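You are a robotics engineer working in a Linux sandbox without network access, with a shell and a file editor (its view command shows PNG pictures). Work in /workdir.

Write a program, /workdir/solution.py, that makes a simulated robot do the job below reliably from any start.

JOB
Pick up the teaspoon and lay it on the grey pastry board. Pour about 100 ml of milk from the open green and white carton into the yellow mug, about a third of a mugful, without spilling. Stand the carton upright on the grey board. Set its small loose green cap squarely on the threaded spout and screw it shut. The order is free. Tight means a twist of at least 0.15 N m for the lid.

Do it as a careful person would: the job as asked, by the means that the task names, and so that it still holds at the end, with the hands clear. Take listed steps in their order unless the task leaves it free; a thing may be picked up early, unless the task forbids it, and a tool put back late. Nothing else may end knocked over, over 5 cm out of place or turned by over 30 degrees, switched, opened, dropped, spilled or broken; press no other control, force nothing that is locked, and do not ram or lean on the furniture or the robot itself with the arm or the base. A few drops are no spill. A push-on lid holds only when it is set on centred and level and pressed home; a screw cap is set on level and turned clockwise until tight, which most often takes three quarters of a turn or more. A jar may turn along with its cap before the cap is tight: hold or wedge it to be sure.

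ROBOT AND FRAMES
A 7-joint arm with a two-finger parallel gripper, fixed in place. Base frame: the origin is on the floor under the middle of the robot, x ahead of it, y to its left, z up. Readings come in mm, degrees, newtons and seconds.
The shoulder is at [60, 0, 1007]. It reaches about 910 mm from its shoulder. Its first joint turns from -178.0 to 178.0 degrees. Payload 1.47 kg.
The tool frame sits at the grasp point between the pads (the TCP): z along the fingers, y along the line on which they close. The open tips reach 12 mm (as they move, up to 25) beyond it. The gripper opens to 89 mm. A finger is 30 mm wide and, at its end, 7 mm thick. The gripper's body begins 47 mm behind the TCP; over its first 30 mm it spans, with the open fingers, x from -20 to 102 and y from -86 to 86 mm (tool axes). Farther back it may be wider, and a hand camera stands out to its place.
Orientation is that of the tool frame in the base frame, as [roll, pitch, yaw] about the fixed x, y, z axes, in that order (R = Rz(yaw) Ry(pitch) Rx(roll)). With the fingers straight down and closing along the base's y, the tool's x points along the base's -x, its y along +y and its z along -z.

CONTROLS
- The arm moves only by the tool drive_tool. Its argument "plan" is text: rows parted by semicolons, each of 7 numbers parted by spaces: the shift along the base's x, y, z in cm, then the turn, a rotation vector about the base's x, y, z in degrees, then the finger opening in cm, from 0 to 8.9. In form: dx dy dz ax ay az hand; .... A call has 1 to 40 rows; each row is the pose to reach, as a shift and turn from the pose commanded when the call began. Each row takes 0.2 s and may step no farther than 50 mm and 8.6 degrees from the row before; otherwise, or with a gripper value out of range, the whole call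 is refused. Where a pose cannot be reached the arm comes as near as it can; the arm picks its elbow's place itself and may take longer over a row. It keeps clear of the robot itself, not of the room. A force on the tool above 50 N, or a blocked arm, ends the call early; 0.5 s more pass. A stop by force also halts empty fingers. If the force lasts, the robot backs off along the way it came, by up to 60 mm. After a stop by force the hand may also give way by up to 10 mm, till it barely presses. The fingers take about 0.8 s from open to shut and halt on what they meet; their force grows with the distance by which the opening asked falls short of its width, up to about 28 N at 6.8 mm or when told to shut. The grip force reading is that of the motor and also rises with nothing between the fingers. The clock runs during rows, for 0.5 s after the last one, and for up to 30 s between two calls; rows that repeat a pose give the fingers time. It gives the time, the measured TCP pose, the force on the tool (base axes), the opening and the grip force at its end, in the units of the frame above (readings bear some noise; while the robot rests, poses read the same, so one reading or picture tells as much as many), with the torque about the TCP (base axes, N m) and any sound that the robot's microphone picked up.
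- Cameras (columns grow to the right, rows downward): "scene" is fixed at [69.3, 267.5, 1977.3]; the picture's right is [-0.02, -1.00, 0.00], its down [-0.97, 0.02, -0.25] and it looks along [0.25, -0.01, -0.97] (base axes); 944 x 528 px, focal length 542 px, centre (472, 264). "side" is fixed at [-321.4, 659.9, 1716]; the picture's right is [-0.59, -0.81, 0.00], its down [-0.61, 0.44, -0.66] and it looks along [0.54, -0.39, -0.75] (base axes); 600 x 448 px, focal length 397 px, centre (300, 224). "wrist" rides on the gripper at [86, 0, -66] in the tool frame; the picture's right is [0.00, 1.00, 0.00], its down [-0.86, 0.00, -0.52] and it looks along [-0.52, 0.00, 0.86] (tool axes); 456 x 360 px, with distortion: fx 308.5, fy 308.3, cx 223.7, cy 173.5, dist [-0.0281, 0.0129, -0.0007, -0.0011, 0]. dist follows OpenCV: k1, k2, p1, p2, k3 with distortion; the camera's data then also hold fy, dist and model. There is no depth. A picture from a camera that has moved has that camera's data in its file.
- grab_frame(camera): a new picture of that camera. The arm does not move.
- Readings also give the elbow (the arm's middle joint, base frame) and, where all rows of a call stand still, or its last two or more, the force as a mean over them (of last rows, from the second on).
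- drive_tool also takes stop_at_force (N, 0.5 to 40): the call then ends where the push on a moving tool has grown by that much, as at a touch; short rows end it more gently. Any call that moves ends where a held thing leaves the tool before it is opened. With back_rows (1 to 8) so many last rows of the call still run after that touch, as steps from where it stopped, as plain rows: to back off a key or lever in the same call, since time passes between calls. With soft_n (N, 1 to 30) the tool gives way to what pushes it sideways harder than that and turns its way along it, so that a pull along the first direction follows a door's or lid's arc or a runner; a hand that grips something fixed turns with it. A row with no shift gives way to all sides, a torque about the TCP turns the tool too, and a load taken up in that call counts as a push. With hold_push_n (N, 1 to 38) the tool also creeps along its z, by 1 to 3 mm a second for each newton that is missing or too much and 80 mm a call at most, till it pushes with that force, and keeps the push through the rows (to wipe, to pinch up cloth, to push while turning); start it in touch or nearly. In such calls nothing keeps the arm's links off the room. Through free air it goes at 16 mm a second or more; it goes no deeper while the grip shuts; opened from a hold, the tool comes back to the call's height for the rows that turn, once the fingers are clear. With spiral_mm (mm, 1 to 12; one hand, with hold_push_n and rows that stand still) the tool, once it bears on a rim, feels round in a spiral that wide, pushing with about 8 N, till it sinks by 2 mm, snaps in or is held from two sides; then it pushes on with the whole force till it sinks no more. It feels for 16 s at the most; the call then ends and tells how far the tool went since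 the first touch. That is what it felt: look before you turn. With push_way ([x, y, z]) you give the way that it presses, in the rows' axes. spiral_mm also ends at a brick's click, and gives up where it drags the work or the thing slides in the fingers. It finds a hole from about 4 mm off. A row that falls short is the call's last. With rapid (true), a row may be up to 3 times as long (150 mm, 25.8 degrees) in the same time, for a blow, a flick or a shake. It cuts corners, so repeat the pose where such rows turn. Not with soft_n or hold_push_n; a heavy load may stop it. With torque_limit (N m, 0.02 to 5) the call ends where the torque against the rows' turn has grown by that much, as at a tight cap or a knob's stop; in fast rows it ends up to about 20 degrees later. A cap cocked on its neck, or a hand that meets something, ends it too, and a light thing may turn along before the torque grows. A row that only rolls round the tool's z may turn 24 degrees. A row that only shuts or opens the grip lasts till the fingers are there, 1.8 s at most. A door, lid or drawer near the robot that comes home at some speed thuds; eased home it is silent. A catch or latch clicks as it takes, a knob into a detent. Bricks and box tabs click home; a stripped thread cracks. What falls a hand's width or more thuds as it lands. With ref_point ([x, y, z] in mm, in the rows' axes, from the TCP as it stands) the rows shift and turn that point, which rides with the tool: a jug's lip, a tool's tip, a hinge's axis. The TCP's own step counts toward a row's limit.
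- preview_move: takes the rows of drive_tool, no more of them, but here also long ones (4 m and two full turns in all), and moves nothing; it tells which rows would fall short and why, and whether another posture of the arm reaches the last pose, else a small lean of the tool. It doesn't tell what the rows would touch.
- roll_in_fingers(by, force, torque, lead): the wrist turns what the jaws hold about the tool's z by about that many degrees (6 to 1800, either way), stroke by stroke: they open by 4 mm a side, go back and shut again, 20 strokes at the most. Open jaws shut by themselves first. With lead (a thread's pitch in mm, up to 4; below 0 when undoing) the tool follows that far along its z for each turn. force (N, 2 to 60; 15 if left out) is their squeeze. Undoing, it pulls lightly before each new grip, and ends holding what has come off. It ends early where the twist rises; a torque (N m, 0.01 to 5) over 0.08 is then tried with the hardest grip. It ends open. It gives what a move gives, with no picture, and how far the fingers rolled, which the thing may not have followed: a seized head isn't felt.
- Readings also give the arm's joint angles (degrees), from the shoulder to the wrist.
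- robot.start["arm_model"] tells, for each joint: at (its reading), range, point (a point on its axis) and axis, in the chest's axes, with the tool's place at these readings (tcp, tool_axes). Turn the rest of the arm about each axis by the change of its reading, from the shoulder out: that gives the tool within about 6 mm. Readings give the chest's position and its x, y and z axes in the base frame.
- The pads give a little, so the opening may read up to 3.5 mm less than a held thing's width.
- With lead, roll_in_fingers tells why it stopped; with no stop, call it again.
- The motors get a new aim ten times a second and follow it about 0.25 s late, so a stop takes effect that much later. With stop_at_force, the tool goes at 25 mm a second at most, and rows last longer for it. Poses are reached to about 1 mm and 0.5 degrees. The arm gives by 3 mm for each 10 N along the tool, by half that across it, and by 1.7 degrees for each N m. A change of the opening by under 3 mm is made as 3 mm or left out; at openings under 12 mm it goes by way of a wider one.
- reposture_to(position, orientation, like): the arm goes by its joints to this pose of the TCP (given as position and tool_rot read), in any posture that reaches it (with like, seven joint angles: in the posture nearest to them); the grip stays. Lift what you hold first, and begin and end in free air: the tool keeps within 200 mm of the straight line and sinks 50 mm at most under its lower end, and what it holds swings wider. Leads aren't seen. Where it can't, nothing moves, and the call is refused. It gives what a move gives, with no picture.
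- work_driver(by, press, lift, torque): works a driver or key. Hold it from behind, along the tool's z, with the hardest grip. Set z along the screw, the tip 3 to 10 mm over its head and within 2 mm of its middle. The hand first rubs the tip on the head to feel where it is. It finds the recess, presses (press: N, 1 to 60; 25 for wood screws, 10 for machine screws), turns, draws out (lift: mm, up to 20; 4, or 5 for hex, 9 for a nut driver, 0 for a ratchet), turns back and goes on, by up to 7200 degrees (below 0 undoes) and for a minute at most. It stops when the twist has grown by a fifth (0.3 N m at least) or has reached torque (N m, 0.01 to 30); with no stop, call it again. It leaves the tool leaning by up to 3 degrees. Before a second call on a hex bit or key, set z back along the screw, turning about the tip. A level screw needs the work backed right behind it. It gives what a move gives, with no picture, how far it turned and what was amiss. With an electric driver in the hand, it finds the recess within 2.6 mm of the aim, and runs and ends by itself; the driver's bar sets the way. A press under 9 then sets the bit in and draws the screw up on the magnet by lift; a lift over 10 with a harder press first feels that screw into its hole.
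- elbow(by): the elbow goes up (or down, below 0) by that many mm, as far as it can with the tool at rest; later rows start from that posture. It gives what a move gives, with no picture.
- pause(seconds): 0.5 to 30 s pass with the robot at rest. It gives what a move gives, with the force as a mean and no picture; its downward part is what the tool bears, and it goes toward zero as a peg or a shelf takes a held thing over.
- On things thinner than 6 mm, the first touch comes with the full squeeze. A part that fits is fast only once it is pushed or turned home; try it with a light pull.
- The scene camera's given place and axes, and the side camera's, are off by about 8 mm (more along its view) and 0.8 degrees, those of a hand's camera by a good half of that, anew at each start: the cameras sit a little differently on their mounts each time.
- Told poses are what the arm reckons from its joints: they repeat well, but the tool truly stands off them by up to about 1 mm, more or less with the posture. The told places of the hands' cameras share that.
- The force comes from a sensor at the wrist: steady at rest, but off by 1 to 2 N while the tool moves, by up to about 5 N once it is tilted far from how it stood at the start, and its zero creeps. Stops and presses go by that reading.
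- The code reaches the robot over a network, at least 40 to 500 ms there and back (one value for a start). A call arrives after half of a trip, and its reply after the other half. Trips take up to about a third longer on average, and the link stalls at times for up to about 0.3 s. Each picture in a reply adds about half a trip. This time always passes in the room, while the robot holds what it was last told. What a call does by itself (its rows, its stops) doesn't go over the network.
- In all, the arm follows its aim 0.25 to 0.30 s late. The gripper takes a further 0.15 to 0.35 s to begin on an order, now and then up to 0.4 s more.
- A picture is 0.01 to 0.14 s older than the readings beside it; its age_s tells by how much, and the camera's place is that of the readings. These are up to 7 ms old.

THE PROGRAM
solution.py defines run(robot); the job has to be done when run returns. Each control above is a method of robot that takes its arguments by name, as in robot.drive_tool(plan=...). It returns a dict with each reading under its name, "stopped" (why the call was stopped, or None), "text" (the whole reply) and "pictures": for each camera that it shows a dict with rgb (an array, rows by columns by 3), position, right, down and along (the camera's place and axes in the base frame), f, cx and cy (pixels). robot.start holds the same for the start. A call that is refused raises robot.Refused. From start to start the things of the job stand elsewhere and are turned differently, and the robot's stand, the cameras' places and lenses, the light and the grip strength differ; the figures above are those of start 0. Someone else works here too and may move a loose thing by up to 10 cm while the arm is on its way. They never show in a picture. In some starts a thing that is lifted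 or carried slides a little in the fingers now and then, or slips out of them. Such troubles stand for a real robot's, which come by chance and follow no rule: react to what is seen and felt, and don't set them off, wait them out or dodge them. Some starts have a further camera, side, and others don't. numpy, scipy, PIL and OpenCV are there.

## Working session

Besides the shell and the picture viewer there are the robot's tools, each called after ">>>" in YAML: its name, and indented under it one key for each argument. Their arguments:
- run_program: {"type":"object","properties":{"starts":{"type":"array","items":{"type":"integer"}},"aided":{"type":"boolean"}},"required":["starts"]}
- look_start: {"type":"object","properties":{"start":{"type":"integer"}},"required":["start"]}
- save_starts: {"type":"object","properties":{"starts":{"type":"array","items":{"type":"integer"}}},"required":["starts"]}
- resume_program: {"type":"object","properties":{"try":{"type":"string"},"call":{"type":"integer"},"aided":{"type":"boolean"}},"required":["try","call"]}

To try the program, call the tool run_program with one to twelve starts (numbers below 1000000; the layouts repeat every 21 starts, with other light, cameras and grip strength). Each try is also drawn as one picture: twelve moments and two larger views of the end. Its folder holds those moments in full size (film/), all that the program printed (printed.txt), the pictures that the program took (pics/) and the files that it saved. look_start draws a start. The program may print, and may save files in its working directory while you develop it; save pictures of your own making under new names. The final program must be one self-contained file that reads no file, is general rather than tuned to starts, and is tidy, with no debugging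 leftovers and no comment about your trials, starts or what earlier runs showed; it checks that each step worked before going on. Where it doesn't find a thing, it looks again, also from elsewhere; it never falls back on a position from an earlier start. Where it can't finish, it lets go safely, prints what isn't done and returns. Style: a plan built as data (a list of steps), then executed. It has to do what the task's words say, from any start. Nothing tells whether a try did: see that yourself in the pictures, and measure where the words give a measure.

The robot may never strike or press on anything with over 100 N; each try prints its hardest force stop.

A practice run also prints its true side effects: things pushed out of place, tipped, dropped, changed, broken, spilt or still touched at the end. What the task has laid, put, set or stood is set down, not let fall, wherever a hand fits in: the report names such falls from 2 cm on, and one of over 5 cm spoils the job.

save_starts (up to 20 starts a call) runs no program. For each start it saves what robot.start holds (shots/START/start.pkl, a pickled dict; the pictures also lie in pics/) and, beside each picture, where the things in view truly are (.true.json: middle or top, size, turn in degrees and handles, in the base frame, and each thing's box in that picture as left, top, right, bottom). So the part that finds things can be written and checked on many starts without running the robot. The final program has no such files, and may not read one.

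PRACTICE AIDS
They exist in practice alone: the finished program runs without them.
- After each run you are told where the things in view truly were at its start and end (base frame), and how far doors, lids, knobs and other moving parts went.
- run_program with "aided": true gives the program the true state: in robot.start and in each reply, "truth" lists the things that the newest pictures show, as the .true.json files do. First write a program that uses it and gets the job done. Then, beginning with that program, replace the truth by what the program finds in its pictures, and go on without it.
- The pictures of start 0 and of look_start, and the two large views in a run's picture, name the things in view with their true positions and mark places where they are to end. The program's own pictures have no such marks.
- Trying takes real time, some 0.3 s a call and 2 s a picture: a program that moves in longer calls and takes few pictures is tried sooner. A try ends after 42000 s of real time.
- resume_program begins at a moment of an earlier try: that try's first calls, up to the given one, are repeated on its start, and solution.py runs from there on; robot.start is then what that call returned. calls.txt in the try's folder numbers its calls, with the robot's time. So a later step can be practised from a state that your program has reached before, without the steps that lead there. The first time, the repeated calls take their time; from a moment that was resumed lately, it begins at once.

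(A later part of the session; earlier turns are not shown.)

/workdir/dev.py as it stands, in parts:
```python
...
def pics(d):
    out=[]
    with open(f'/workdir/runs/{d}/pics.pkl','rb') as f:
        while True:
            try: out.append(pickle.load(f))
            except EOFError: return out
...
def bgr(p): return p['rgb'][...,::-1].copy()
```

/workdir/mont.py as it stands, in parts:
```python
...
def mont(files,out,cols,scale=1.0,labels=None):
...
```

```bash
cd /workdir; ls -la; wc -l *.py
```

```text
total 128
drwxr-xr-x  7 agent agent 4096 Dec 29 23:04 .
drwxr-xr-x 22 root  root  4096 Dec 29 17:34 ..
-rw-r--r--  1 agent agent 4153 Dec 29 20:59 cal0.py
-rw-r--r--  1 agent agent  551 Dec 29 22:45 dev.py
-rw-r--r--  1 agent agent  707 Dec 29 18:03 dump.py
-rw-r--r--  1 agent agent 1516 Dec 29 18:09 e1.py
-rw-r--r--  1 agent agent 1570 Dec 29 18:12 e2.py
-rw-r--r--  1 agent agent 1473 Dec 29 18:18 e3.py
-rw-r--r--  1 agent agent  781 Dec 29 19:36 e4.py
-rw-r--r--  1 agent agent 1189 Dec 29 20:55 e5.py
-rw-r--r--  1 agent agent 8417 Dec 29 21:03 e6.py
-rw-r--r--  1 agent agent 8597 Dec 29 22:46 e7.py
-rw-r--r--  1 agent agent  871 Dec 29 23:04 e8.py
-rw-r--r--  1 agent agent 3155 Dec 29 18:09 explib.py
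-rw-r--r--  1 agent agent  184 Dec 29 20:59 fix1.npy
-rw-r--r--  1 agent agent 1450 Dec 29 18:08 kin.py
-rw-r--r--  1 agent agent   38 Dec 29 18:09 mk.sh
-rw-r--r--  1 agent agent  841 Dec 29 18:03 mont.py
drwxr-xr-x  2 agent agent 4096 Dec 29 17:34 pics
drwxr-xr-x 28 agent agent 4096 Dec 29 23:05 runs
drwxr-xr-x 42 agent agent 4096 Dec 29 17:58 shots
-rw-r--r--  1 agent agent 5476 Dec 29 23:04 solution.py
drwxr-xr-x  3 agent agent 4096 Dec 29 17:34 start0
-rw-r--r--  1 agent agent  506 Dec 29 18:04 truthlib.py
drwxr-xr-x  2 agent agent 4096 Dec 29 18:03 v
   67 cal0.py
   13 dev.py
   13 dump.py
   29 e1.py
   23 e2.py
   28 e3.py
   13 e4.py
   19 e5.py
  117 e6.py
  117 e7.py
   11 e8.py
   48 explib.py
   29 kin.py
   14 mont.py
   88 solution.py
   12 truthlib.py
  641 total
```

```bash
cd /workdir; cat kin.py explib.py e7.py
```

```text
import numpy as np
from scipy.spatial.transform import Rotation as Rot
class Model:
    def __init__(s,start):
        m=start['arm_model']; c=np.array(start['chest position'],float)
        s.at=np.radians(m['at']); s.rng=np.radians(m['range']); s.pt=np.array(m['point'])+c
        s.ax=np.array(m['axis']); s.ax/=np.linalg.norm(s.ax,axis=1)[:,None]
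        s.tcp=np.array(m['tcp'])+c; s.R=Rot.from_matrix(np.array(m['tool_axes']).T).as_matrix()
    def fk(s,q):
        R=np.eye(3); t=np.zeros(3); P=[];A=[]
        for i in range(7):
            P.append(R@s.pt[i]+t); A.append(R@s.ax[i])
            k=s.ax[i]; a=q[i]-s.at[i]; K=np.array([[0,-k[2],k[1]],[k[2],0,-k[0]],[-k[1],k[0],0]])
            Ri=np.eye(3)+np.sin(a)*K+(1-np.cos(a))*K@K
            t=R@(s.pt[i]-Ri@s.pt[i])+t; R=R@Ri
        return R@s.tcp+t,R@s.R,np.array(P),np.array(A)
    def ik(s,p,R,q,pref=None,n=150):
        q=np.array(q,float)
        for k in range(n):
            pp,RR,P,A=s.fk(q)
            e=np.r_[(p-pp)/300,Rot.from_matrix(R@RR.T).as_rotvec()]
            J=np.r_[np.cross(A,pp-P).T/300,A.T]
            Ji=J.T@np.linalg.inv(J@J.T+1e-3*np.eye(6))
            dq=Ji@e
            if pref is not None and k<n-15: dq+=(np.eye(7)-Ji@J)@(0.3*(pref-q)*np.array([.3,.3,1,.3,.3,.3,.05]))
            dq*=min(1,0.3/max(abs(dq).max(),1e-9))
            q=np.clip(q+dq,s.rng[:,0],s.rng[:,1])
            if abs(dq).max()<1e-4: break
        return q,np.linalg.norm(e)
import pickle
np.set_printoptions(precision=2,suppress=True,linewidth=170)
Z=np.array([0,0,1.])
def unit(v): v=np.array(v,float); return v/np.linalg.norm(v)
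def hdir(a): return np.array([np.cos(np.radians(a)),np.sin(np.radians(a)),0])
def frameR(x,z):
    z=unit(z); x=unit(x-z*(x@z)); return np.c_[x,np.cross(z,x),z]
def down(a,tilt=0):
    return frameR(hdir(a),-Z)@Rot.from_euler('y',tilt,degrees=True).as_matrix()
def rv(axis,deg): return Rot.from_rotvec(unit(axis)*np.radians(deg)).as_matrix()
class H:
    def __init__(s,robot):
        s.r=robot; s.last=robot.start; s.open=8.9; s.pics=[]; s.sync()
    def sync(s):
        s.p=np.array(s.last['position'],float); s.R=Rot.from_euler('xyz',s.last['tool_rot'],degrees=True).as_matrix()
    def meas(s): return np.array(s.last['position'],float),Rot.from_euler('xyz',s.last['tool_rot'],degrees=True).as_matrix()
    def show(s,tag=''):
        r=s.last; print(tag,'t',r['clock'],'p',r['position'],'rot',r['tool_rot'],'F',r.get('mean force',r['wrist_force']),'T',r['ft_torque'],'w',r['gripper_width'],r['gripper_force'],'q',np.round(r['joint angles']).astype(int).tolist(),r['stopped'] or '', {k:v for k,v in r.items() if k not in KNOWN})
    def path(s,poses,**kw):
        for i in range(0,len(poses),40):
            rows=[]
            for p,R,o in poses[i:i+40]:
                rows.append(' '.join('%.3f'%x for x in [*((p-s.p)/10),*Rot.from_matrix(R@s.R.T).as_rotvec(degrees=True),o]))
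            s.last=s.r.drive_tool(plan='; '.join(rows),**kw)
            if s.last['stopped'] or 'hold_push_n' in kw: s.sync(); break
            s.p,s.R=p.copy(),R.copy()
        s.open=o
        return s.last
    def line(s,p0,R0,p,R,step=35,dstep=6,o=None,ease=True):
        w=Rot.from_matrix(R@R0.T).as_rotvec(); n=max(np.linalg.norm(p-p0)/step,np.degrees(np.linalg.norm(w))/dstep)
        n=int(max(1,np.ceil(n*(1.57 if ease else 1)))); out=[]
        for k in range(1,n+1):
            t=k/n
            if ease: t=(1-np.cos(np.pi*t))/2
            out.append((p0+(p-p0)*t,Rot.from_rotvec(w*t).as_matrix()@R0,s.open if o is None else o))
        return out
    def go(s,p=None,R=None,step=45,dstep=8,o=None,ease=True,**kw):
        p=s.p if p is None else np.array(p,float); R=s.R if R is None else R
        return s.path(s.line(s.p,s.R,p,R,step,dstep,o,ease),**kw)
    def grip(s,o): return s.path([(s.p,s.R,o)]*2)
    def pause(s,t): s.last=s.r.pause(seconds=t); return s.last
    def repost(s,p,R,like):
        s.last=s.r.reposture_to(position=list(map(float,p)),orientation=Rot.from_matrix(R).as_euler('xyz',degrees=True).tolist(),like=list(map(float,like))); s.sync()
    def pic(s,c='wrist'):
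        r=s.r.grab_frame(camera=c); p=dict(r['pictures'][c]); p['tcp'],p['R']=s.meas(); p['truth']=r.get('truth'); p['cam']=c; s.pics.append(p)
        pickle.dump(s.pics,open('pics.pkl','wb')); return p
KNOWN={'stopped','text','clock','position','tool_rot','wrist_force','mean force','ft_torque','gripper_width','gripper_force','joint angles','elbow','chest position','chest axes','truth','pictures',"joints allow a turn about the tool's z of"}
def truth(r): return {t['name']:t for t in r['truth']}
def quiet(*a): pass
SH=np.array([60,0,1007.])
def stretch(p,R):
    w=p-247*R[:,2]-SH; ax=w@R[:,2]; return np.hypot(np.linalg.norm(w-ax*R[:,2])-76,ax)
def view_pose(t,dist,a,lean):
    R=down(a,lean); p=t-dist*(R@[-0.5165,0,0.8563])-R@[86,0,-66]
    while stretch(p,R)>620: p=p-5*unit((p-SH)*[1,1,0])
    return p,R
class Spy:
    def __init__(s,r): s.r=r; s.start=r.start; s.T=truth(r.start); s.n=0; s.rel=None; s.log=[]; s.Refused=r.Refused
    def __getattr__(s,k):
        def f(**kw):
            r=getattr(s.r,k)(**kw); s.n+=1; T=truth(r)
            s.log.append((s.n,k,{a:b for a,b in r.items() if a!='pictures'}))
            held='gripper_force' in r and r['gripper_force']>5
            for n in ('teaspoon','milk carton','mug','lid','pastry board'):
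                if n in T and n in s.T and 'position' in r:
                    d=np.array(T[n]['centre'])-s.T[n]['centre']
                    if np.abs(d).max()>3 and n!=s.holding: print('  !! moved',n,d,T[n]['yaw']-s.T[n]['yaw'],'call',s.n,r['clock'],'tcp-thing',np.round(np.array(r['position'])-s.T[n]['centre']))
            if 'position' in r and s.holding in T and r['gripper_force']>5:
                rel=Rot.from_euler('xyz',r['tool_rot'],degrees=True).as_matrix().T@(np.array(T[s.holding]['centre'])-r['position'])
                if s.rel is not None and np.abs(rel-s.rel).max()>2.5: print('  !! slid',s.holding,np.round(rel-s.rel),'tilt',T[s.holding]['tilt'],'w',r['gripper_width'],'call',s.n,'z',r['position'][2]); s.rel=rel
                if s.rel is None: s.rel=rel
            elif 'position' in r and r['gripper_force']<5: s.rel=None
            if 'position' in r: s.T.update(T)
            ex={a:b for a,b in r.items() if a not in KNOWN and a!='taken' and 'changed by as much' not in str(b) and 'torque grew' not in str(b)}
            if ex: print('  ??',s.n,r.get('clock'),ex)
            return r
        return f
def run(robot):
    import warnings; warnings.simplefilter('ignore'); robot=Spy(robot); robot.holding=None
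    try: job(robot)
    finally: pickle.dump(robot.log,open('log.pkl','wb'))
def job(robot):
    h=H(robot); M=Model(robot.start); T=robot.T
    def go(*a,**k): h.sync(); return h.go(*a,**k)
    def pic(tag,c='wrist'):
        r=robot.grab_frame(camera=c); p=dict(r['pictures'][c]); p['tcp'],p['R']=h.meas(); p['truth']=truth(r); p['cam']=c; p['tag']=tag; p['width']=h.last['gripper_width']
        pickle.dump(p,open('pics.pkl','ab'))
    ua=T['mug']['yaw']; u=hdir(ua); v=hdir(ua+90); o=np.array(T['pastry board']['centre']); o[2]=0
    W=lambda a,b,z:o+a*u+b*v+z*Z
    xy=lambda n:np.array(T[n]['centre'])*[1,1,0]
    def repost(p,R,q=None):
        az=np.arctan2(p[1]-250*R[1,2],p[0]-250*R[0,2]-60); q0=np.r_[az,np.radians(q or [0,0,90,0,90,0])]
        q,e=M.ik(p,R,q0,q0); h.repost(p,R,np.degrees(q))
    go(np.r_[h.p[:2],1280])
    repost(*view_pose(W(60,0,845),520,ua+90,31)); pic('s1')
    for k,(t,d,a,l) in enumerate([((400,40),480,90,31),((400,0),450,0,15),((400,30),450,170,5)]):
        go(*view_pose(W(*t,845),d,ua+a,l)); pic('s%d'%(k+2))
    # carton to the board
    for k in range(3):
        c=xy('milk carton'); az=np.degrees(np.arctan2(c[1],c[0]-60)); a=az+(T['milk carton']['yaw']-az+45)%90-45
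        lean=next((l for l in (30,40,50) if stretch(c+1165*Z,down(a,l))<625),60)
        go(c+1150*Z,down(a,lean)); pic('carton')
        if np.abs(c-xy('milk carton')).max()>2: continue
        go(c+1042*Z,step=25,stop_at_force=6); pic('carton_in')
        if np.abs(c-xy('milk carton')).max()<=2: break
        go(c+1150*Z)
    f0=h.pause(1)['mean force'][2]; robot.holding='milk carton'; h.grip(0); w=h.last['gripper_width']
    go(c+1160*Z,step=25); f1=h.pause(1)['mean force'][2]; print('carton lean',lean,'width',w,h.last['gripper_force'],'weight %.2f'%(f0-f1),T['milk carton']['foot_top_z'],T['milk carton']['tilt']); pic('carton_up')
    cu,cv=(c-o)@u,(c-o)@v
    if cv>20: go(W(cu,10,1160),step=30)
    go(W(120,0,1160),down(ua+90,lean),step=30); go(W(120,0,1075),step=30); quiet('  over',T['milk carton']['foot_top_z'],T['milk carton']['tilt'],h.last['gripper_width'])
    go(W(120,0,1035),step=5,ease=False,stop_at_force=3); h.grip(8.9); go(W(120,0,1160)); robot.holding=None; pic('carton_set'); quiet('  set',xy('milk carton')-W(120,0,0),T['milk carton']['yaw']-ua)
    # spoon
    for k in range(3):
        s=xy('teaspoon'); a=T['teaspoon']['yaw']+180; sz=T['teaspoon']['centre'][2]
        go(W(330,20,1150),down(ua+135),o=2.4); go(s+1030*Z,down(a)); pic('spoon')
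        if np.abs(s-xy('teaspoon')).max()>2: continue
        go(s+990*Z); pic('spoon2'); go(s+(sz+16)*Z,step=10,stop_at_force=3); pic('spoon_in')
        if np.abs(s-xy('teaspoon')).max()<=2: break
        go(s+1030*Z)
    robot.holding='teaspoon'; h.grip(0); w=h.last['gripper_width']; go(s+1000*Z,step=15); pic('spoon_up'); quiet('spoon',w,T['teaspoon']['foot_top_z'],T['teaspoon']['tilt'])
    go(W(330,20,1130)); go(W(-70,20,1130)); go(W(-70,20,900)); pic('spoon_over'); quiet('  over',T['teaspoon']['foot_top_z'],T['teaspoon']['tilt'],h.last['gripper_width'])
    go(W(-70,20,868),step=3,ease=False,stop_at_force=2.5); z=h.p[2]; h.grip(2.4); go(h.p+100*Z); robot.holding=None; pic('spoon_set'); quiet('  set',z,xy('teaspoon')-W(-70,20,0),T['teaspoon']['foot_top_z'])
    go(W(-70,20,1150),o=8.9)
    def mugxy(): return xy('mug')-19.5*hdir(T['mug']['yaw'])
    go(W(330,20,1150),down(ua+90,20)); go(*view_pose(mugxy()+929*Z,190,ua+90,28)); pic('mug'); go(W(330,20,1180)); go(W(20,0,1200),down(ua+45,40))
    # pour
    Rs=frameR(Z,u); repost(W(0,0,1150),Rs,[20,0,110,-70,100,140]); pic('side1'); pic('mug_ref','scene')
    c=xy('milk carton'); go(c-100*u+1040*Z); pic('side2'); go(c-80*u+957*Z); pic('side3')
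    c=xy('milk carton'); c=c-7*u; go(c+957*Z,step=15,stop_at_force=5); pic('side_in'); f0=h.pause(1)['mean force'][2]; robot.holding='milk carton'; h.grip(0); pic('side_grip')
    go(c+1000*Z,step=15); f1=h.pause(1)['mean force'][2]; pic('side_up'); print('side weight %.2f'%(f0-f1),T['milk carton']['foot_top_z'],T['milk carton']['tilt'])
    vol=((f0-f1)/9.81*1000-30)/1.03; th0=np.interp(vol,[150,340,480,640,770,835,900],[96,90,85,80,75,70,60])
    def pose(th):
        R=rv(u,-th); lip=R@(128*Z+10*v); m=mugxy()
        s=np.linspace(-105,116,50)[:,None]; B=(s*Z+34.5*v)@R.T-lip; x=B@v-14
        z=max((np.where(x>-50,929+7,845+25)-B[:,2]).max(),945)
        return m-14*v+z*Z-lip, R@Rs
    p,R=pose(th0-15); go(np.r_[p[:2],1030],step=25); pic('stage','scene')
    pic('stage_w'); go(pose(50)[0]+25*Z,pose(50)[1],step=10,dstep=5); pic('tilted','scene'); pic('tilted_w')
    if 'side' in robot.start['pictures']: pic('tilted','side')
    go(np.r_[h.p[:2],1030],Rs,step=10,dstep=5); go(c+1000*Z,step=25); f2=h.pause(1)['mean force'][2]; quiet('  poured %.2f'%(f2-f1),T['milk carton']['foot_top_z'],T['milk carton']['tilt'])
    go(c+945*Z,step=5,ease=False,stop_at_force=2.5); h.grip(8.9); go(c-80*u+957*Z,step=25); robot.holding=None; go(c-100*u+1180*Z)
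    repost(W(120,0,1220),down(ua+90,20)); go(W(330,20,1170)); go(*view_pose(mugxy()+929*Z,190,ua+90,28)); pic('level')
    # cap
    for k in range(3):
        s=xy('lid'); go(s+1010*Z,down(ua+135),o=4.5); pic('cap'); 
        if np.abs(s-xy('lid')).max()>2: continue
        go(s+920*Z); pic('cap2'); go(s+871*Z,step=10,stop_at_force=3); pic('cap_in')
        if np.abs(s-xy('lid')).max()<=2: break
        go(s+1010*Z)
    robot.holding='lid'; h.grip(0); w=h.last['gripper_width']; pic('cap_grip'); go(s+920*Z); pic('cap_up'); go(s+1150*Z); c=xy('milk carton')
    az=np.degrees(np.arctan2(c[1],c[0]-60))
    go(c+1160*Z,down(az)); pic('spout0'); go(c+1160*Z,down(az+160)); pic('spout1')
    quiet('cap',w,h.last['gripper_width'],np.array(T['lid']['centre'])-h.last['position'],T['lid']['tilt'],h.last['joint angles'])
    c=xy('milk carton'); off=xy('lid')-np.array(h.last['position'])*[1,1,0]
    go(c-off+1122*Z); pic('spout2'); go(c-off+1095*Z,step=2,ease=False,stop_at_force=3)
    def sh(t):
        r=h.last; a,b=T['lid'],T['milk carton']
        print('  ',t,r['position'][2],r['wrist_force'],r['ft_torque'][2],round(r['joint angles'][6]),(r['stopped'] or '')[:30],'| cap',np.array(a['centre'])-b['centre'],a['tilt'],'box',b['yaw'],b['tilt'],'rel',(b['yaw']-a['yaw'])%360)
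    sh('touch')
    h.path([(h.p,h.R,0)]*3,hold_push_n=8,spiral_mm=4); sh('spiral')
    h.go(R=rv(-Z,150)@h.R,dstep=8,ease=False,hold_push_n=8,torque_limit=0.1)
    h.path([(h.p,h.R,0)]*6,hold_push_n=25)
    h.go(R=rv(-Z,160)@h.R,dstep=4,ease=False,hold_push_n=25,torque_limit=0.2); sh('tight')
    h.grip(4.5); go(h.p+60*Z); pic('end')
```

```bash
cd /workdir; cat cal0.py dev.py mont.py truthlib.py mk.sh; cat e6.py
```

```text
import numpy as np, cv2, pickle, time
from scipy.spatial.transform import Rotation as Rot
from scipy.optimize import least_squares
np.set_printoptions(precision=2,suppress=True,linewidth=170)
class View:
    def __init__(s,pic,fix=np.zeros(6)):
        s.pic=pic; s.rgb=pic['rgb']
        A=np.c_[pic['right'],pic['down'],pic['along']]; U,_,Vt=np.linalg.svd(A); A=U@Vt
        s.R=A@Rot.from_rotvec(np.radians(fix[3:])).as_matrix(); s.p=np.array(pic['position'])+A@fix[:3]
        s.K=np.array([[pic['f'],0,pic['cx']],[0,pic.get('fy',pic['f']),pic['cy']],[0,0,1.]]); s.d=np.array(pic.get('dist',np.zeros(5)),float)
    def project(s,P):
        C=(np.asarray(P,float)-s.p)@s.R; z=np.maximum(C[...,2],1e-3); x=np.clip(C[...,0]/z,-2,2); y=np.clip(C[...,1]/z,-2,2)
        k1,k2,p1,p2,k3=s.d; r=x*x+y*y; g=1+r*(k1+r*(k2+r*k3))
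        return np.stack([s.K[0,0]*(x*g+2*p1*x*y+p2*(r+2*x*x))+s.K[0,2], s.K[1,1]*(y*g+p1*(r+2*y*y)+2*p2*x*y)+s.K[1,2]],-1)
    def rays(s,px):
        n=cv2.undistortPoints(np.asarray(px,float).reshape(-1,1,2),s.K,s.d).reshape(-1,2)
        return np.c_[n,np.ones(len(n))]@s.R.T
    def at(s,px,z):
        d=s.rays(px); return s.p+d*((z-s.p[2])/d[:,2])[:,None]
    def flat(s,img,centre,half,z,res=1.):
        g=np.arange(-half,half+res/2,res); X,Y=np.meshgrid(centre[0]+g,centre[1]+g)
        px=s.project(np.dstack([X,Y,np.full_like(X,z)])).astype('f4'); h,w=img.shape[:2]
        ok=(px[...,0]>1)&(px[...,0]<w-2)&(px[...,1]>1)&(px[...,1]<h-2)
        return cv2.remap(img,px[...,0],px[...,1],cv2.INTER_LINEAR),ok
def matches(views,centre,z,half=260,n=16,reach=22):
    flats=[]
    for v in views:
        g=cv2.cvtColor(v.rgb,cv2.COLOR_RGB2GRAY).astype('f4'); f,ok=v.flat(np.log(g+12),centre,half,z)
        f=cv2.GaussianBlur(f,(0,0),1.0)-cv2.GaussianBlur(f,(0,0),6); flats.append((f*ok,cv2.erode(ok.astype('u1'),np.ones((2*n+1,2*n+1)))))
    out=[]
    for i,(a,oa) in enumerate(flats):
        for j,(b,ob) in enumerate(flats[:i]):
            for y in range(n+reach,2*half-n-reach,24):
                for x in range(n+reach,2*half-n-reach,24):
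                    if not(oa[y,x] and ob[y,x]): continue
                    t=a[y-n:y+n+1,x-n:x+n+1]
                    if t.std()<0.05: continue
                    c=cv2.matchTemplate(b[y-n-reach:y+n+reach+1,x-n-reach:x+n+reach+1],t,cv2.TM_CCOEFF_NORMED)
                    _,top,_,(u,w)=cv2.minMaxLoc(c)
                    if top<0.7 or not(0<u<2*reach and 0<w<2*reach): continue
                    rest=c.copy(); rest[max(0,w-4):w+5,max(0,u-4):u+5]=0
                    if rest.max()>0.7*top: continue
                    du=0.5*(c[w,u-1]-c[w,u+1])/(c[w,u-1]-2*top+c[w,u+1]); dw=0.5*(c[w-1,u]-c[w+1,u])/(c[w-1,u]-2*top+c[w+1,u])
                    P=np.array([centre[0]+x-half,centre[1]+y-half,z]); Q=P+[u+du-reach,w+dw-reach,0]
                    out.append((i,j,*views[i].project(P),*views[j].project(Q)))
    return np.array(out)
def calibrate(pics,centre,z0,fixz=False):
    x=np.r_[np.zeros(6),z0]
    for it in range(2):
        m=matches([View(p,x[:6]) for p in pics],centre,x[6],reach=22 if it==0 else 8)
        I,J=m[:,0].astype(int),m[:,1].astype(int)
        def res(x):
            A=np.zeros((len(m),3)); B=A.copy()
            for k,p in enumerate(pics):
                v=View(p,x[:6])
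                if (I==k).any(): A[I==k]=v.at(m[I==k,2:4],x[6])
                if (J==k).any(): B[J==k]=v.at(m[J==k,4:6],x[6])
            return np.r_[(A-B)[:,:2].ravel(),x[:3]/4,x[3:6]/0.5,(x[6]-z0)*(30 if fixz else 0.05)]
        for sc in (5,0.7): r=least_squares(res,x,loss='soft_l1' if sc==5 else 'cauchy',f_scale=sc); x=r.x
        e=np.abs(r.fun[:-7]); print(len(m),x,np.median(e),np.percentile(e,90))
    return x
if __name__=='__main__':
    P=pickle.load(open('runs/004_start1/pics.pkl','rb'))+[p for p in pickle.load(open('runs/006_start1/pics.pkl','rb')) if p['cam']=='wrist']+pickle.load(open('runs/007_start1/pics.pkl','rb'))[:2]
    t=time.time(); x=calibrate(P,[540,200],845); print(time.time()-t)
    x=calibrate(P,[540,200],845,True); np.save('fix1.npy',x)
    calibrate(P[:5],[540,200],845,True)
    calibrate(P[8:12],[540,200],845,True)
import pickle, numpy as np, glob, cv2
from scipy.spatial.transform import Rotation as Rot
from mont import mont
np.set_printoptions(precision=1,suppress=True,linewidth=170)
def pics(d):
    out=[]
    with open(f'/workdir/runs/{d}/pics.pkl','rb') as f:
        while True:
            try: out.append(pickle.load(f))
            except EOFError: return out
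def tag(P,t,c='wrist'): return [p for p in P if p['tag']==t and p['cam']==c]
def log(d): return pickle.load(open(f'/workdir/runs/{d}/log.pkl','rb'))
def bgr(p): return p['rgb'][...,::-1].copy()
import sys, cv2, numpy as np
def mont(files,out,cols,scale=1.0,labels=None):
    ims=[cv2.imread(f) if isinstance(f,str) else f for f in files]
    ims=[cv2.resize(i,None,fx=scale,fy=scale,interpolation=cv2.INTER_AREA if scale<1 else cv2.INTER_CUBIC) for i in ims]
    h=max(i.shape[0] for i in ims); w=max(i.shape[1] for i in ims)
    rows=(len(ims)+cols-1)//cols
    M=np.zeros((rows*h,cols*w,3),np.uint8)
    for k,i in enumerate(ims):
        r,c=divmod(k,cols); M[r*h:r*h+i.shape[0],c*w:c*w+i.shape[1]]=i
        l=labels[k] if labels else (files[k][-28:] if isinstance(files[k],str) else str(k))
        cv2.putText(M,str(l),(c*w+3,r*h+14),0,0.45,(0,0,0),3);cv2.putText(M,str(l),(c*w+3,r*h+14),0,0.45,(0,255,255),1)
    cv2.imwrite(out,M)
if __name__=='__main__':
    mont(sys.argv[4:],sys.argv[1],int(sys.argv[2]),float(sys.argv[3]))
import pickle, json, numpy as np, os
def load(i):
    s=pickle.load(open(f'/workdir/shots/{i}/start.pkl','rb'))
    T={}
    for c in ['scene','wrist','side']:
        f=f'/workdir/shots/{i}/pics/000_{c}.true.json'
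        if os.path.exists(f):
            for th in json.load(open(f))['things']: T.setdefault(th['name'],th)
    return s,T
def frame(T):
    a=np.radians(T['mug']['yaw']); u=np.array([np.cos(a),np.sin(a)]); v=np.array([-u[1],u[0]])
    return np.array(T['pastry board']['centre'][:2]),u,v
cat kin.py explib.py $1 > solution.py
SH=np.array([60,0,1007.])
def stretch(p,R):
    w=p-247*R[:,2]-SH; ax=w@R[:,2]; return np.hypot(np.linalg.norm(w-ax*R[:,2])-76,ax)
def view_pose(t,dist,a,lean):
    R=down(a,lean); p=t-dist*(R@[-0.5165,0,0.8563])-R@[86,0,-66]
    while stretch(p,R)>620: p=p-5*unit((p-SH)*[1,1,0])
    return p,R
class Spy:
    def __init__(s,r): s.r=r; s.start=r.start; s.T=truth(r.start); s.n=0; s.log=[]; s.Refused=r.Refused
    def __getattr__(s,k):
        def f(**kw):
            r=getattr(s.r,k)(**kw); s.n+=1; T=truth(r)
            s.log.append((s.n,k,{a:b for a,b in r.items() if a!='pictures'}))
            held='gripper_force' in r and r['gripper_force']>5
            for n in ('teaspoon','milk carton','mug','lid','pastry board'):
                if n in T and n in s.T and 'position' in r:
                    d=np.array(T[n]['centre'])-s.T[n]['centre']
                    if np.abs(d).max()>3 and n!=s.holding: print('  !! moved',n,d,T[n]['yaw']-s.T[n]['yaw'],'call',s.n,r['clock'],'tcp-thing',np.round(np.array(r['position'])-s.T[n]['centre']))
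            if 'position' in r: s.T.update(T)
            ex={a:b for a,b in r.items() if a not in KNOWN and a!='taken' and 'changed by as much' not in str(b) and 'torque grew' not in str(b)}
            if ex: print('  ??',s.n,r.get('clock'),ex)
            return r
        return f
def run(robot):
    robot=Spy(robot); robot.holding=None
    try: job(robot)
    finally: pickle.dump(robot.log,open('log.pkl','wb'))
def job(robot):
    h=H(robot); M=Model(robot.start); T=robot.T
    def go(*a,**k): h.sync(); return h.go(*a,**k)
    def pic(tag,c='wrist'):
        r=robot.grab_frame(camera=c); p=dict(r['pictures'][c]); p['tcp'],p['R']=h.meas(); p['truth']=truth(r); p['cam']=c; p['tag']=tag; p['width']=h.last['gripper_width']
        pickle.dump(p,open('pics.pkl','ab'))
    ua=T['mug']['yaw']; u=hdir(ua); v=hdir(ua+90); o=np.array(T['pastry board']['centre']); o[2]=0
    W=lambda a,b,z:o+a*u+b*v+z*Z
    xy=lambda n:np.array(T[n]['centre'])*[1,1,0]
    def repost(p,R,q=None):
        az=np.arctan2(p[1]-250*R[1,2],p[0]-250*R[0,2]-60); q0=np.r_[az,np.radians(q or [0,0,90,0,90,0])]
        q,e=M.ik(p,R,q0,q0); h.repost(p,R,np.degrees(q))
    go(np.r_[h.p[:2],1280])
    repost(*view_pose(W(60,0,845),520,ua+90,31)); pic('s1')
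    for k,(t,d,a,l) in enumerate([((400,40),480,90,31),((400,0),450,0,15),((400,30),450,170,5)]):
        go(*view_pose(W(*t,845),d,ua+a,l)); pic('s%d'%(k+2))
    # carton to the board
    for k in range(3):
        c=xy('milk carton'); az=np.degrees(np.arctan2(c[1],c[0]-60)); a=az+(T['milk carton']['yaw']-az+45)%90-45
        lean=next((l for l in (30,40,50) if stretch(c+1165*Z,down(a,l))<625),60)
        go(c+1150*Z,down(a,lean)); pic('carton')
        if np.abs(c-xy('milk carton')).max()>2: continue
        go(c+1042*Z,step=25,stop_at_force=6); pic('carton_in')
        if np.abs(c-xy('milk carton')).max()<=2: break
        go(c+1150*Z)
    f0=h.pause(1)['mean force'][2]; robot.holding='milk carton'; h.grip(0); w=h.last['gripper_width']
    go(c+1160*Z,step=25); f1=h.pause(1)['mean force'][2]; print('carton lean',lean,'width',w,h.last['gripper_force'],'weight %.2f'%(f0-f1),T['milk carton']['foot_top_z'],T['milk carton']['tilt']); pic('carton_up')
    cu,cv=(c-o)@u,(c-o)@v
    if cv>20: go(W(cu,10,1160),step=30)
    go(W(120,0,1160),down(ua+90,lean),step=30); go(W(120,0,1075),step=30); print('  over',T['milk carton']['foot_top_z'],T['milk carton']['tilt'],h.last['gripper_width'])
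    go(W(120,0,1035),step=5,ease=False,stop_at_force=3); h.grip(8.9); go(W(120,0,1160)); robot.holding=None; pic('carton_set'); print('  set',xy('milk carton')-W(120,0,0),T['milk carton']['yaw']-ua)
    # spoon
    for k in range(3):
        s=xy('teaspoon'); a=T['teaspoon']['yaw']+180; sz=T['teaspoon']['centre'][2]
        go(W(330,20,1150),down(ua+135),o=2.4); go(s+1030*Z,down(a)); pic('spoon')
        if np.abs(s-xy('teaspoon')).max()>2: continue
        go(s+990*Z); pic('spoon2'); go(s+(sz+16)*Z,step=10,stop_at_force=3); pic('spoon_in')
        if np.abs(s-xy('teaspoon')).max()<=2: break
        go(s+1030*Z)
    robot.holding='teaspoon'; h.grip(0); w=h.last['gripper_width']; go(s+1000*Z,step=15); pic('spoon_up'); print('spoon',w,T['teaspoon']['foot_top_z'],T['teaspoon']['tilt'])
    go(W(330,20,1130)); go(W(-70,20,1130)); go(W(-70,20,900)); pic('spoon_over'); print('  over',T['teaspoon']['foot_top_z'],T['teaspoon']['tilt'],h.last['gripper_width'])
    go(W(-70,20,868),step=3,ease=False,stop_at_force=2.5); z=h.p[2]; h.grip(2.4); go(h.p+100*Z); robot.holding=None; pic('spoon_set'); print('  set',z,xy('teaspoon')-W(-70,20,0),T['teaspoon']['foot_top_z'])
    go(W(-70,20,1150),o=8.9)
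    def mugxy(): return xy('mug')-19.5*hdir(T['mug']['yaw'])
    go(W(330,20,1150),down(ua+90,20)); go(*view_pose(mugxy()+929*Z,190,ua+90,28)); pic('mug'); go(W(330,20,1180)); go(W(20,0,1200),down(ua+45,40))
    # pour
    Rs=frameR(Z,u); repost(W(0,0,1150),Rs,[20,0,110,-70,100,140]); pic('side1'); pic('mug_ref','scene')
    c=xy('milk carton'); go(c-100*u+1040*Z); pic('side2'); go(c-80*u+957*Z); pic('side3')
    c=xy('milk carton'); go(c+957*Z,step=15,stop_at_force=5); f0=h.pause(1)['mean force'][2]; robot.holding='milk carton'; h.grip(0)
    go(c+1000*Z,step=15); f1=h.pause(1)['mean force'][2]; pic('side_up'); print('side weight %.2f'%(f0-f1),T['milk carton']['foot_top_z'],T['milk carton']['tilt'])
    vol=((f0-f1)/9.81*1000-30)/1.03; th0=np.interp(vol,[150,340,480,640,770,835,900],[96,90,85,80,75,70,60])
    def pose(th):
        R=rv(u,-th); lip=R@(128*Z+10*v); m=mugxy()
        s=np.linspace(-105,116,50)[:,None]; B=(s*Z+34.5*v)@R.T-lip; x=B@v-14
        z=max((np.where(x>-50,929+7,845+25)-B[:,2]).max(),945)
        return m-14*v+z*Z-lip, R@Rs
    p,R=pose(th0-15); go(np.r_[p[:2],1030],step=25); pic('stage','scene')
    go(pose(th0-15)[0]+15*Z,R,step=10,dstep=5); pic('tilted','scene')
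    if 'side' in robot.start['pictures']: pic('tilted','side')
    h.sync(); base=[]; out=[]
    for th in np.arange(th0-8,120,1.0):
        h.go(*pose(th)); f=[h.pause(0.7)['mean force'][2] for k in range(2)]; out.append('%.0f:%.2f,%.2f'%(th,*f))
        if len(base)<6: base.append(np.mean(f))
        elif f[1]-np.mean(base)>0.88: break
    h.go(*pose(th0-10),dstep=5); print('  pour',vol,' '.join(out),'back',h.pause(1)['mean force'][2],T['milk carton']['tilt'])
    go(np.r_[h.p[:2],1030],Rs,step=10,dstep=5); go(c+1000*Z,step=25); f2=h.pause(1)['mean force'][2]; print('  poured %.2f'%(f2-f1),T['milk carton']['foot_top_z'],T['milk carton']['tilt'])
    go(c+945*Z,step=5,ease=False,stop_at_force=2.5); h.grip(8.9); go(c-80*u+957*Z,step=25); robot.holding=None; go(c-100*u+1180*Z)
    repost(W(120,0,1220),down(ua+90,20)); go(W(330,20,1170)); go(*view_pose(mugxy()+929*Z,190,ua+90,28)); pic('level'); go(*view_pose(mugxy()+929*Z,150,ua+90,12)); pic('level2')
    # cap
    for k in range(3):
        s=xy('lid'); go(s+1010*Z,down(ua+135),o=4.5); pic('cap'); 
        if np.abs(s-xy('lid')).max()>2: continue
        go(s+920*Z); pic('cap2'); go(s+871*Z,step=10,stop_at_force=3); pic('cap_in')
        if np.abs(s-xy('lid')).max()<=2: break
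        go(s+1010*Z)
    robot.holding='lid'; h.grip(0); w=h.last['gripper_width']; go(s+920*Z); pic('cap_up'); go(s+1150*Z); c=xy('milk carton')
    az=np.degrees(np.arctan2(c[1],c[0]-60))
    go(c+1160*Z,down(az)); pic('spout0'); go(c+1160*Z,down(az+160)); pic('spout1')
    print('cap',w,h.last['gripper_width'],np.array(T['lid']['centre'])-h.last['position'],T['lid']['tilt'],h.last['joint angles'])
    c=xy('milk carton'); off=xy('lid')-np.array(h.last['position'])*[1,1,0]
    go(c-off+1122*Z); pic('spout2'); go(c-off+1095*Z,step=2,ease=False,stop_at_force=3)
    def sh(t):
        r=h.last; a,b=T['lid'],T['milk carton']
        print('  ',t,r['position'][2],r['wrist_force'],r['ft_torque'][2],round(r['joint angles'][6]),(r['stopped'] or '')[:30],'| cap',np.array(a['centre'])-b['centre'],a['tilt'],'box',b['yaw'],b['tilt'],'rel',(b['yaw']-a['yaw'])%360)
    sh('touch')
    h.path([(h.p,h.R,0)]*3,hold_push_n=8)
    h.go(R=rv(-Z,150)@h.R,dstep=8,ease=False,hold_push_n=8,torque_limit=0.1); sh('turn')
    h.path([(h.p,h.R,0)]*6,hold_push_n=25); sh('press')
    h.go(R=rv(-Z,160)@h.R,dstep=4,ease=False,hold_push_n=25,torque_limit=0.2); sh('tight')
    p=h.p.copy(); h.path([(p+3*Z,h.R,0),(p+6*Z,h.R,0)]); h.sync(); h.grip(4.5); go(h.p+60*Z); pic('end'); sh('end')
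```

```bash
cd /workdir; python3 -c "
from dev import *
P=pics('011_start6')
print([(p['tag'],p['cam']) for p in P])
W=[p for p in P if p['cam']=='wrist']
mont([bgr(p) for p in W[:16]],'v/a.png',4,1.0,[p['tag'] for p in W[:16]])
mont([bgr(p) for p in W[16:]],'v/b.png',4,1.0,[p['tag'] for p in W[16:]])
"
python3 mont.py v/c.png 2 1.0 shots/{0,1,2,14}/pics/000_scene.png
```

```text
[('s1', 'wrist'), ('s2', 'wrist'), ('s3', 'wrist'), ('s4', 'wrist'), ('carton', 'wrist'), ('carton_in', 'wrist'), ('carton_up', 'wrist'), ('carton_set', 'wrist'), ('spoon', 'wrist'), ('spoon2', 'wrist'), ('spoon_in', 'wrist'), ('spoon_up', 'wrist'), ('spoon_over', 'wrist'), ('spoon_set', 'wrist'), ('mug', 'wrist'), ('side1', 'wrist'), ('mug_ref', 'scene'), ('side2', 'wrist'), ('side3', 'wrist'), ('side_in', 'wrist'), ('side_grip', 'wrist'), ('side_up', 'wrist'), ('stage', 'scene'), ('stage_w', 'wrist'), ('tilted', 'scene'), ('tilted_w', 'wrist'), ('tilted', 'side'), ('level', 'wrist'), ('cap', 'wrist'), ('cap2', 'wrist'), ('cap_in', 'wrist'), ('cap_grip', 'wrist'), ('cap_up', 'wrist'), ('spout0', 'wrist'), ('spout1', 'wrist'), ('spout2', 'wrist'), ('end', 'wrist')]
```

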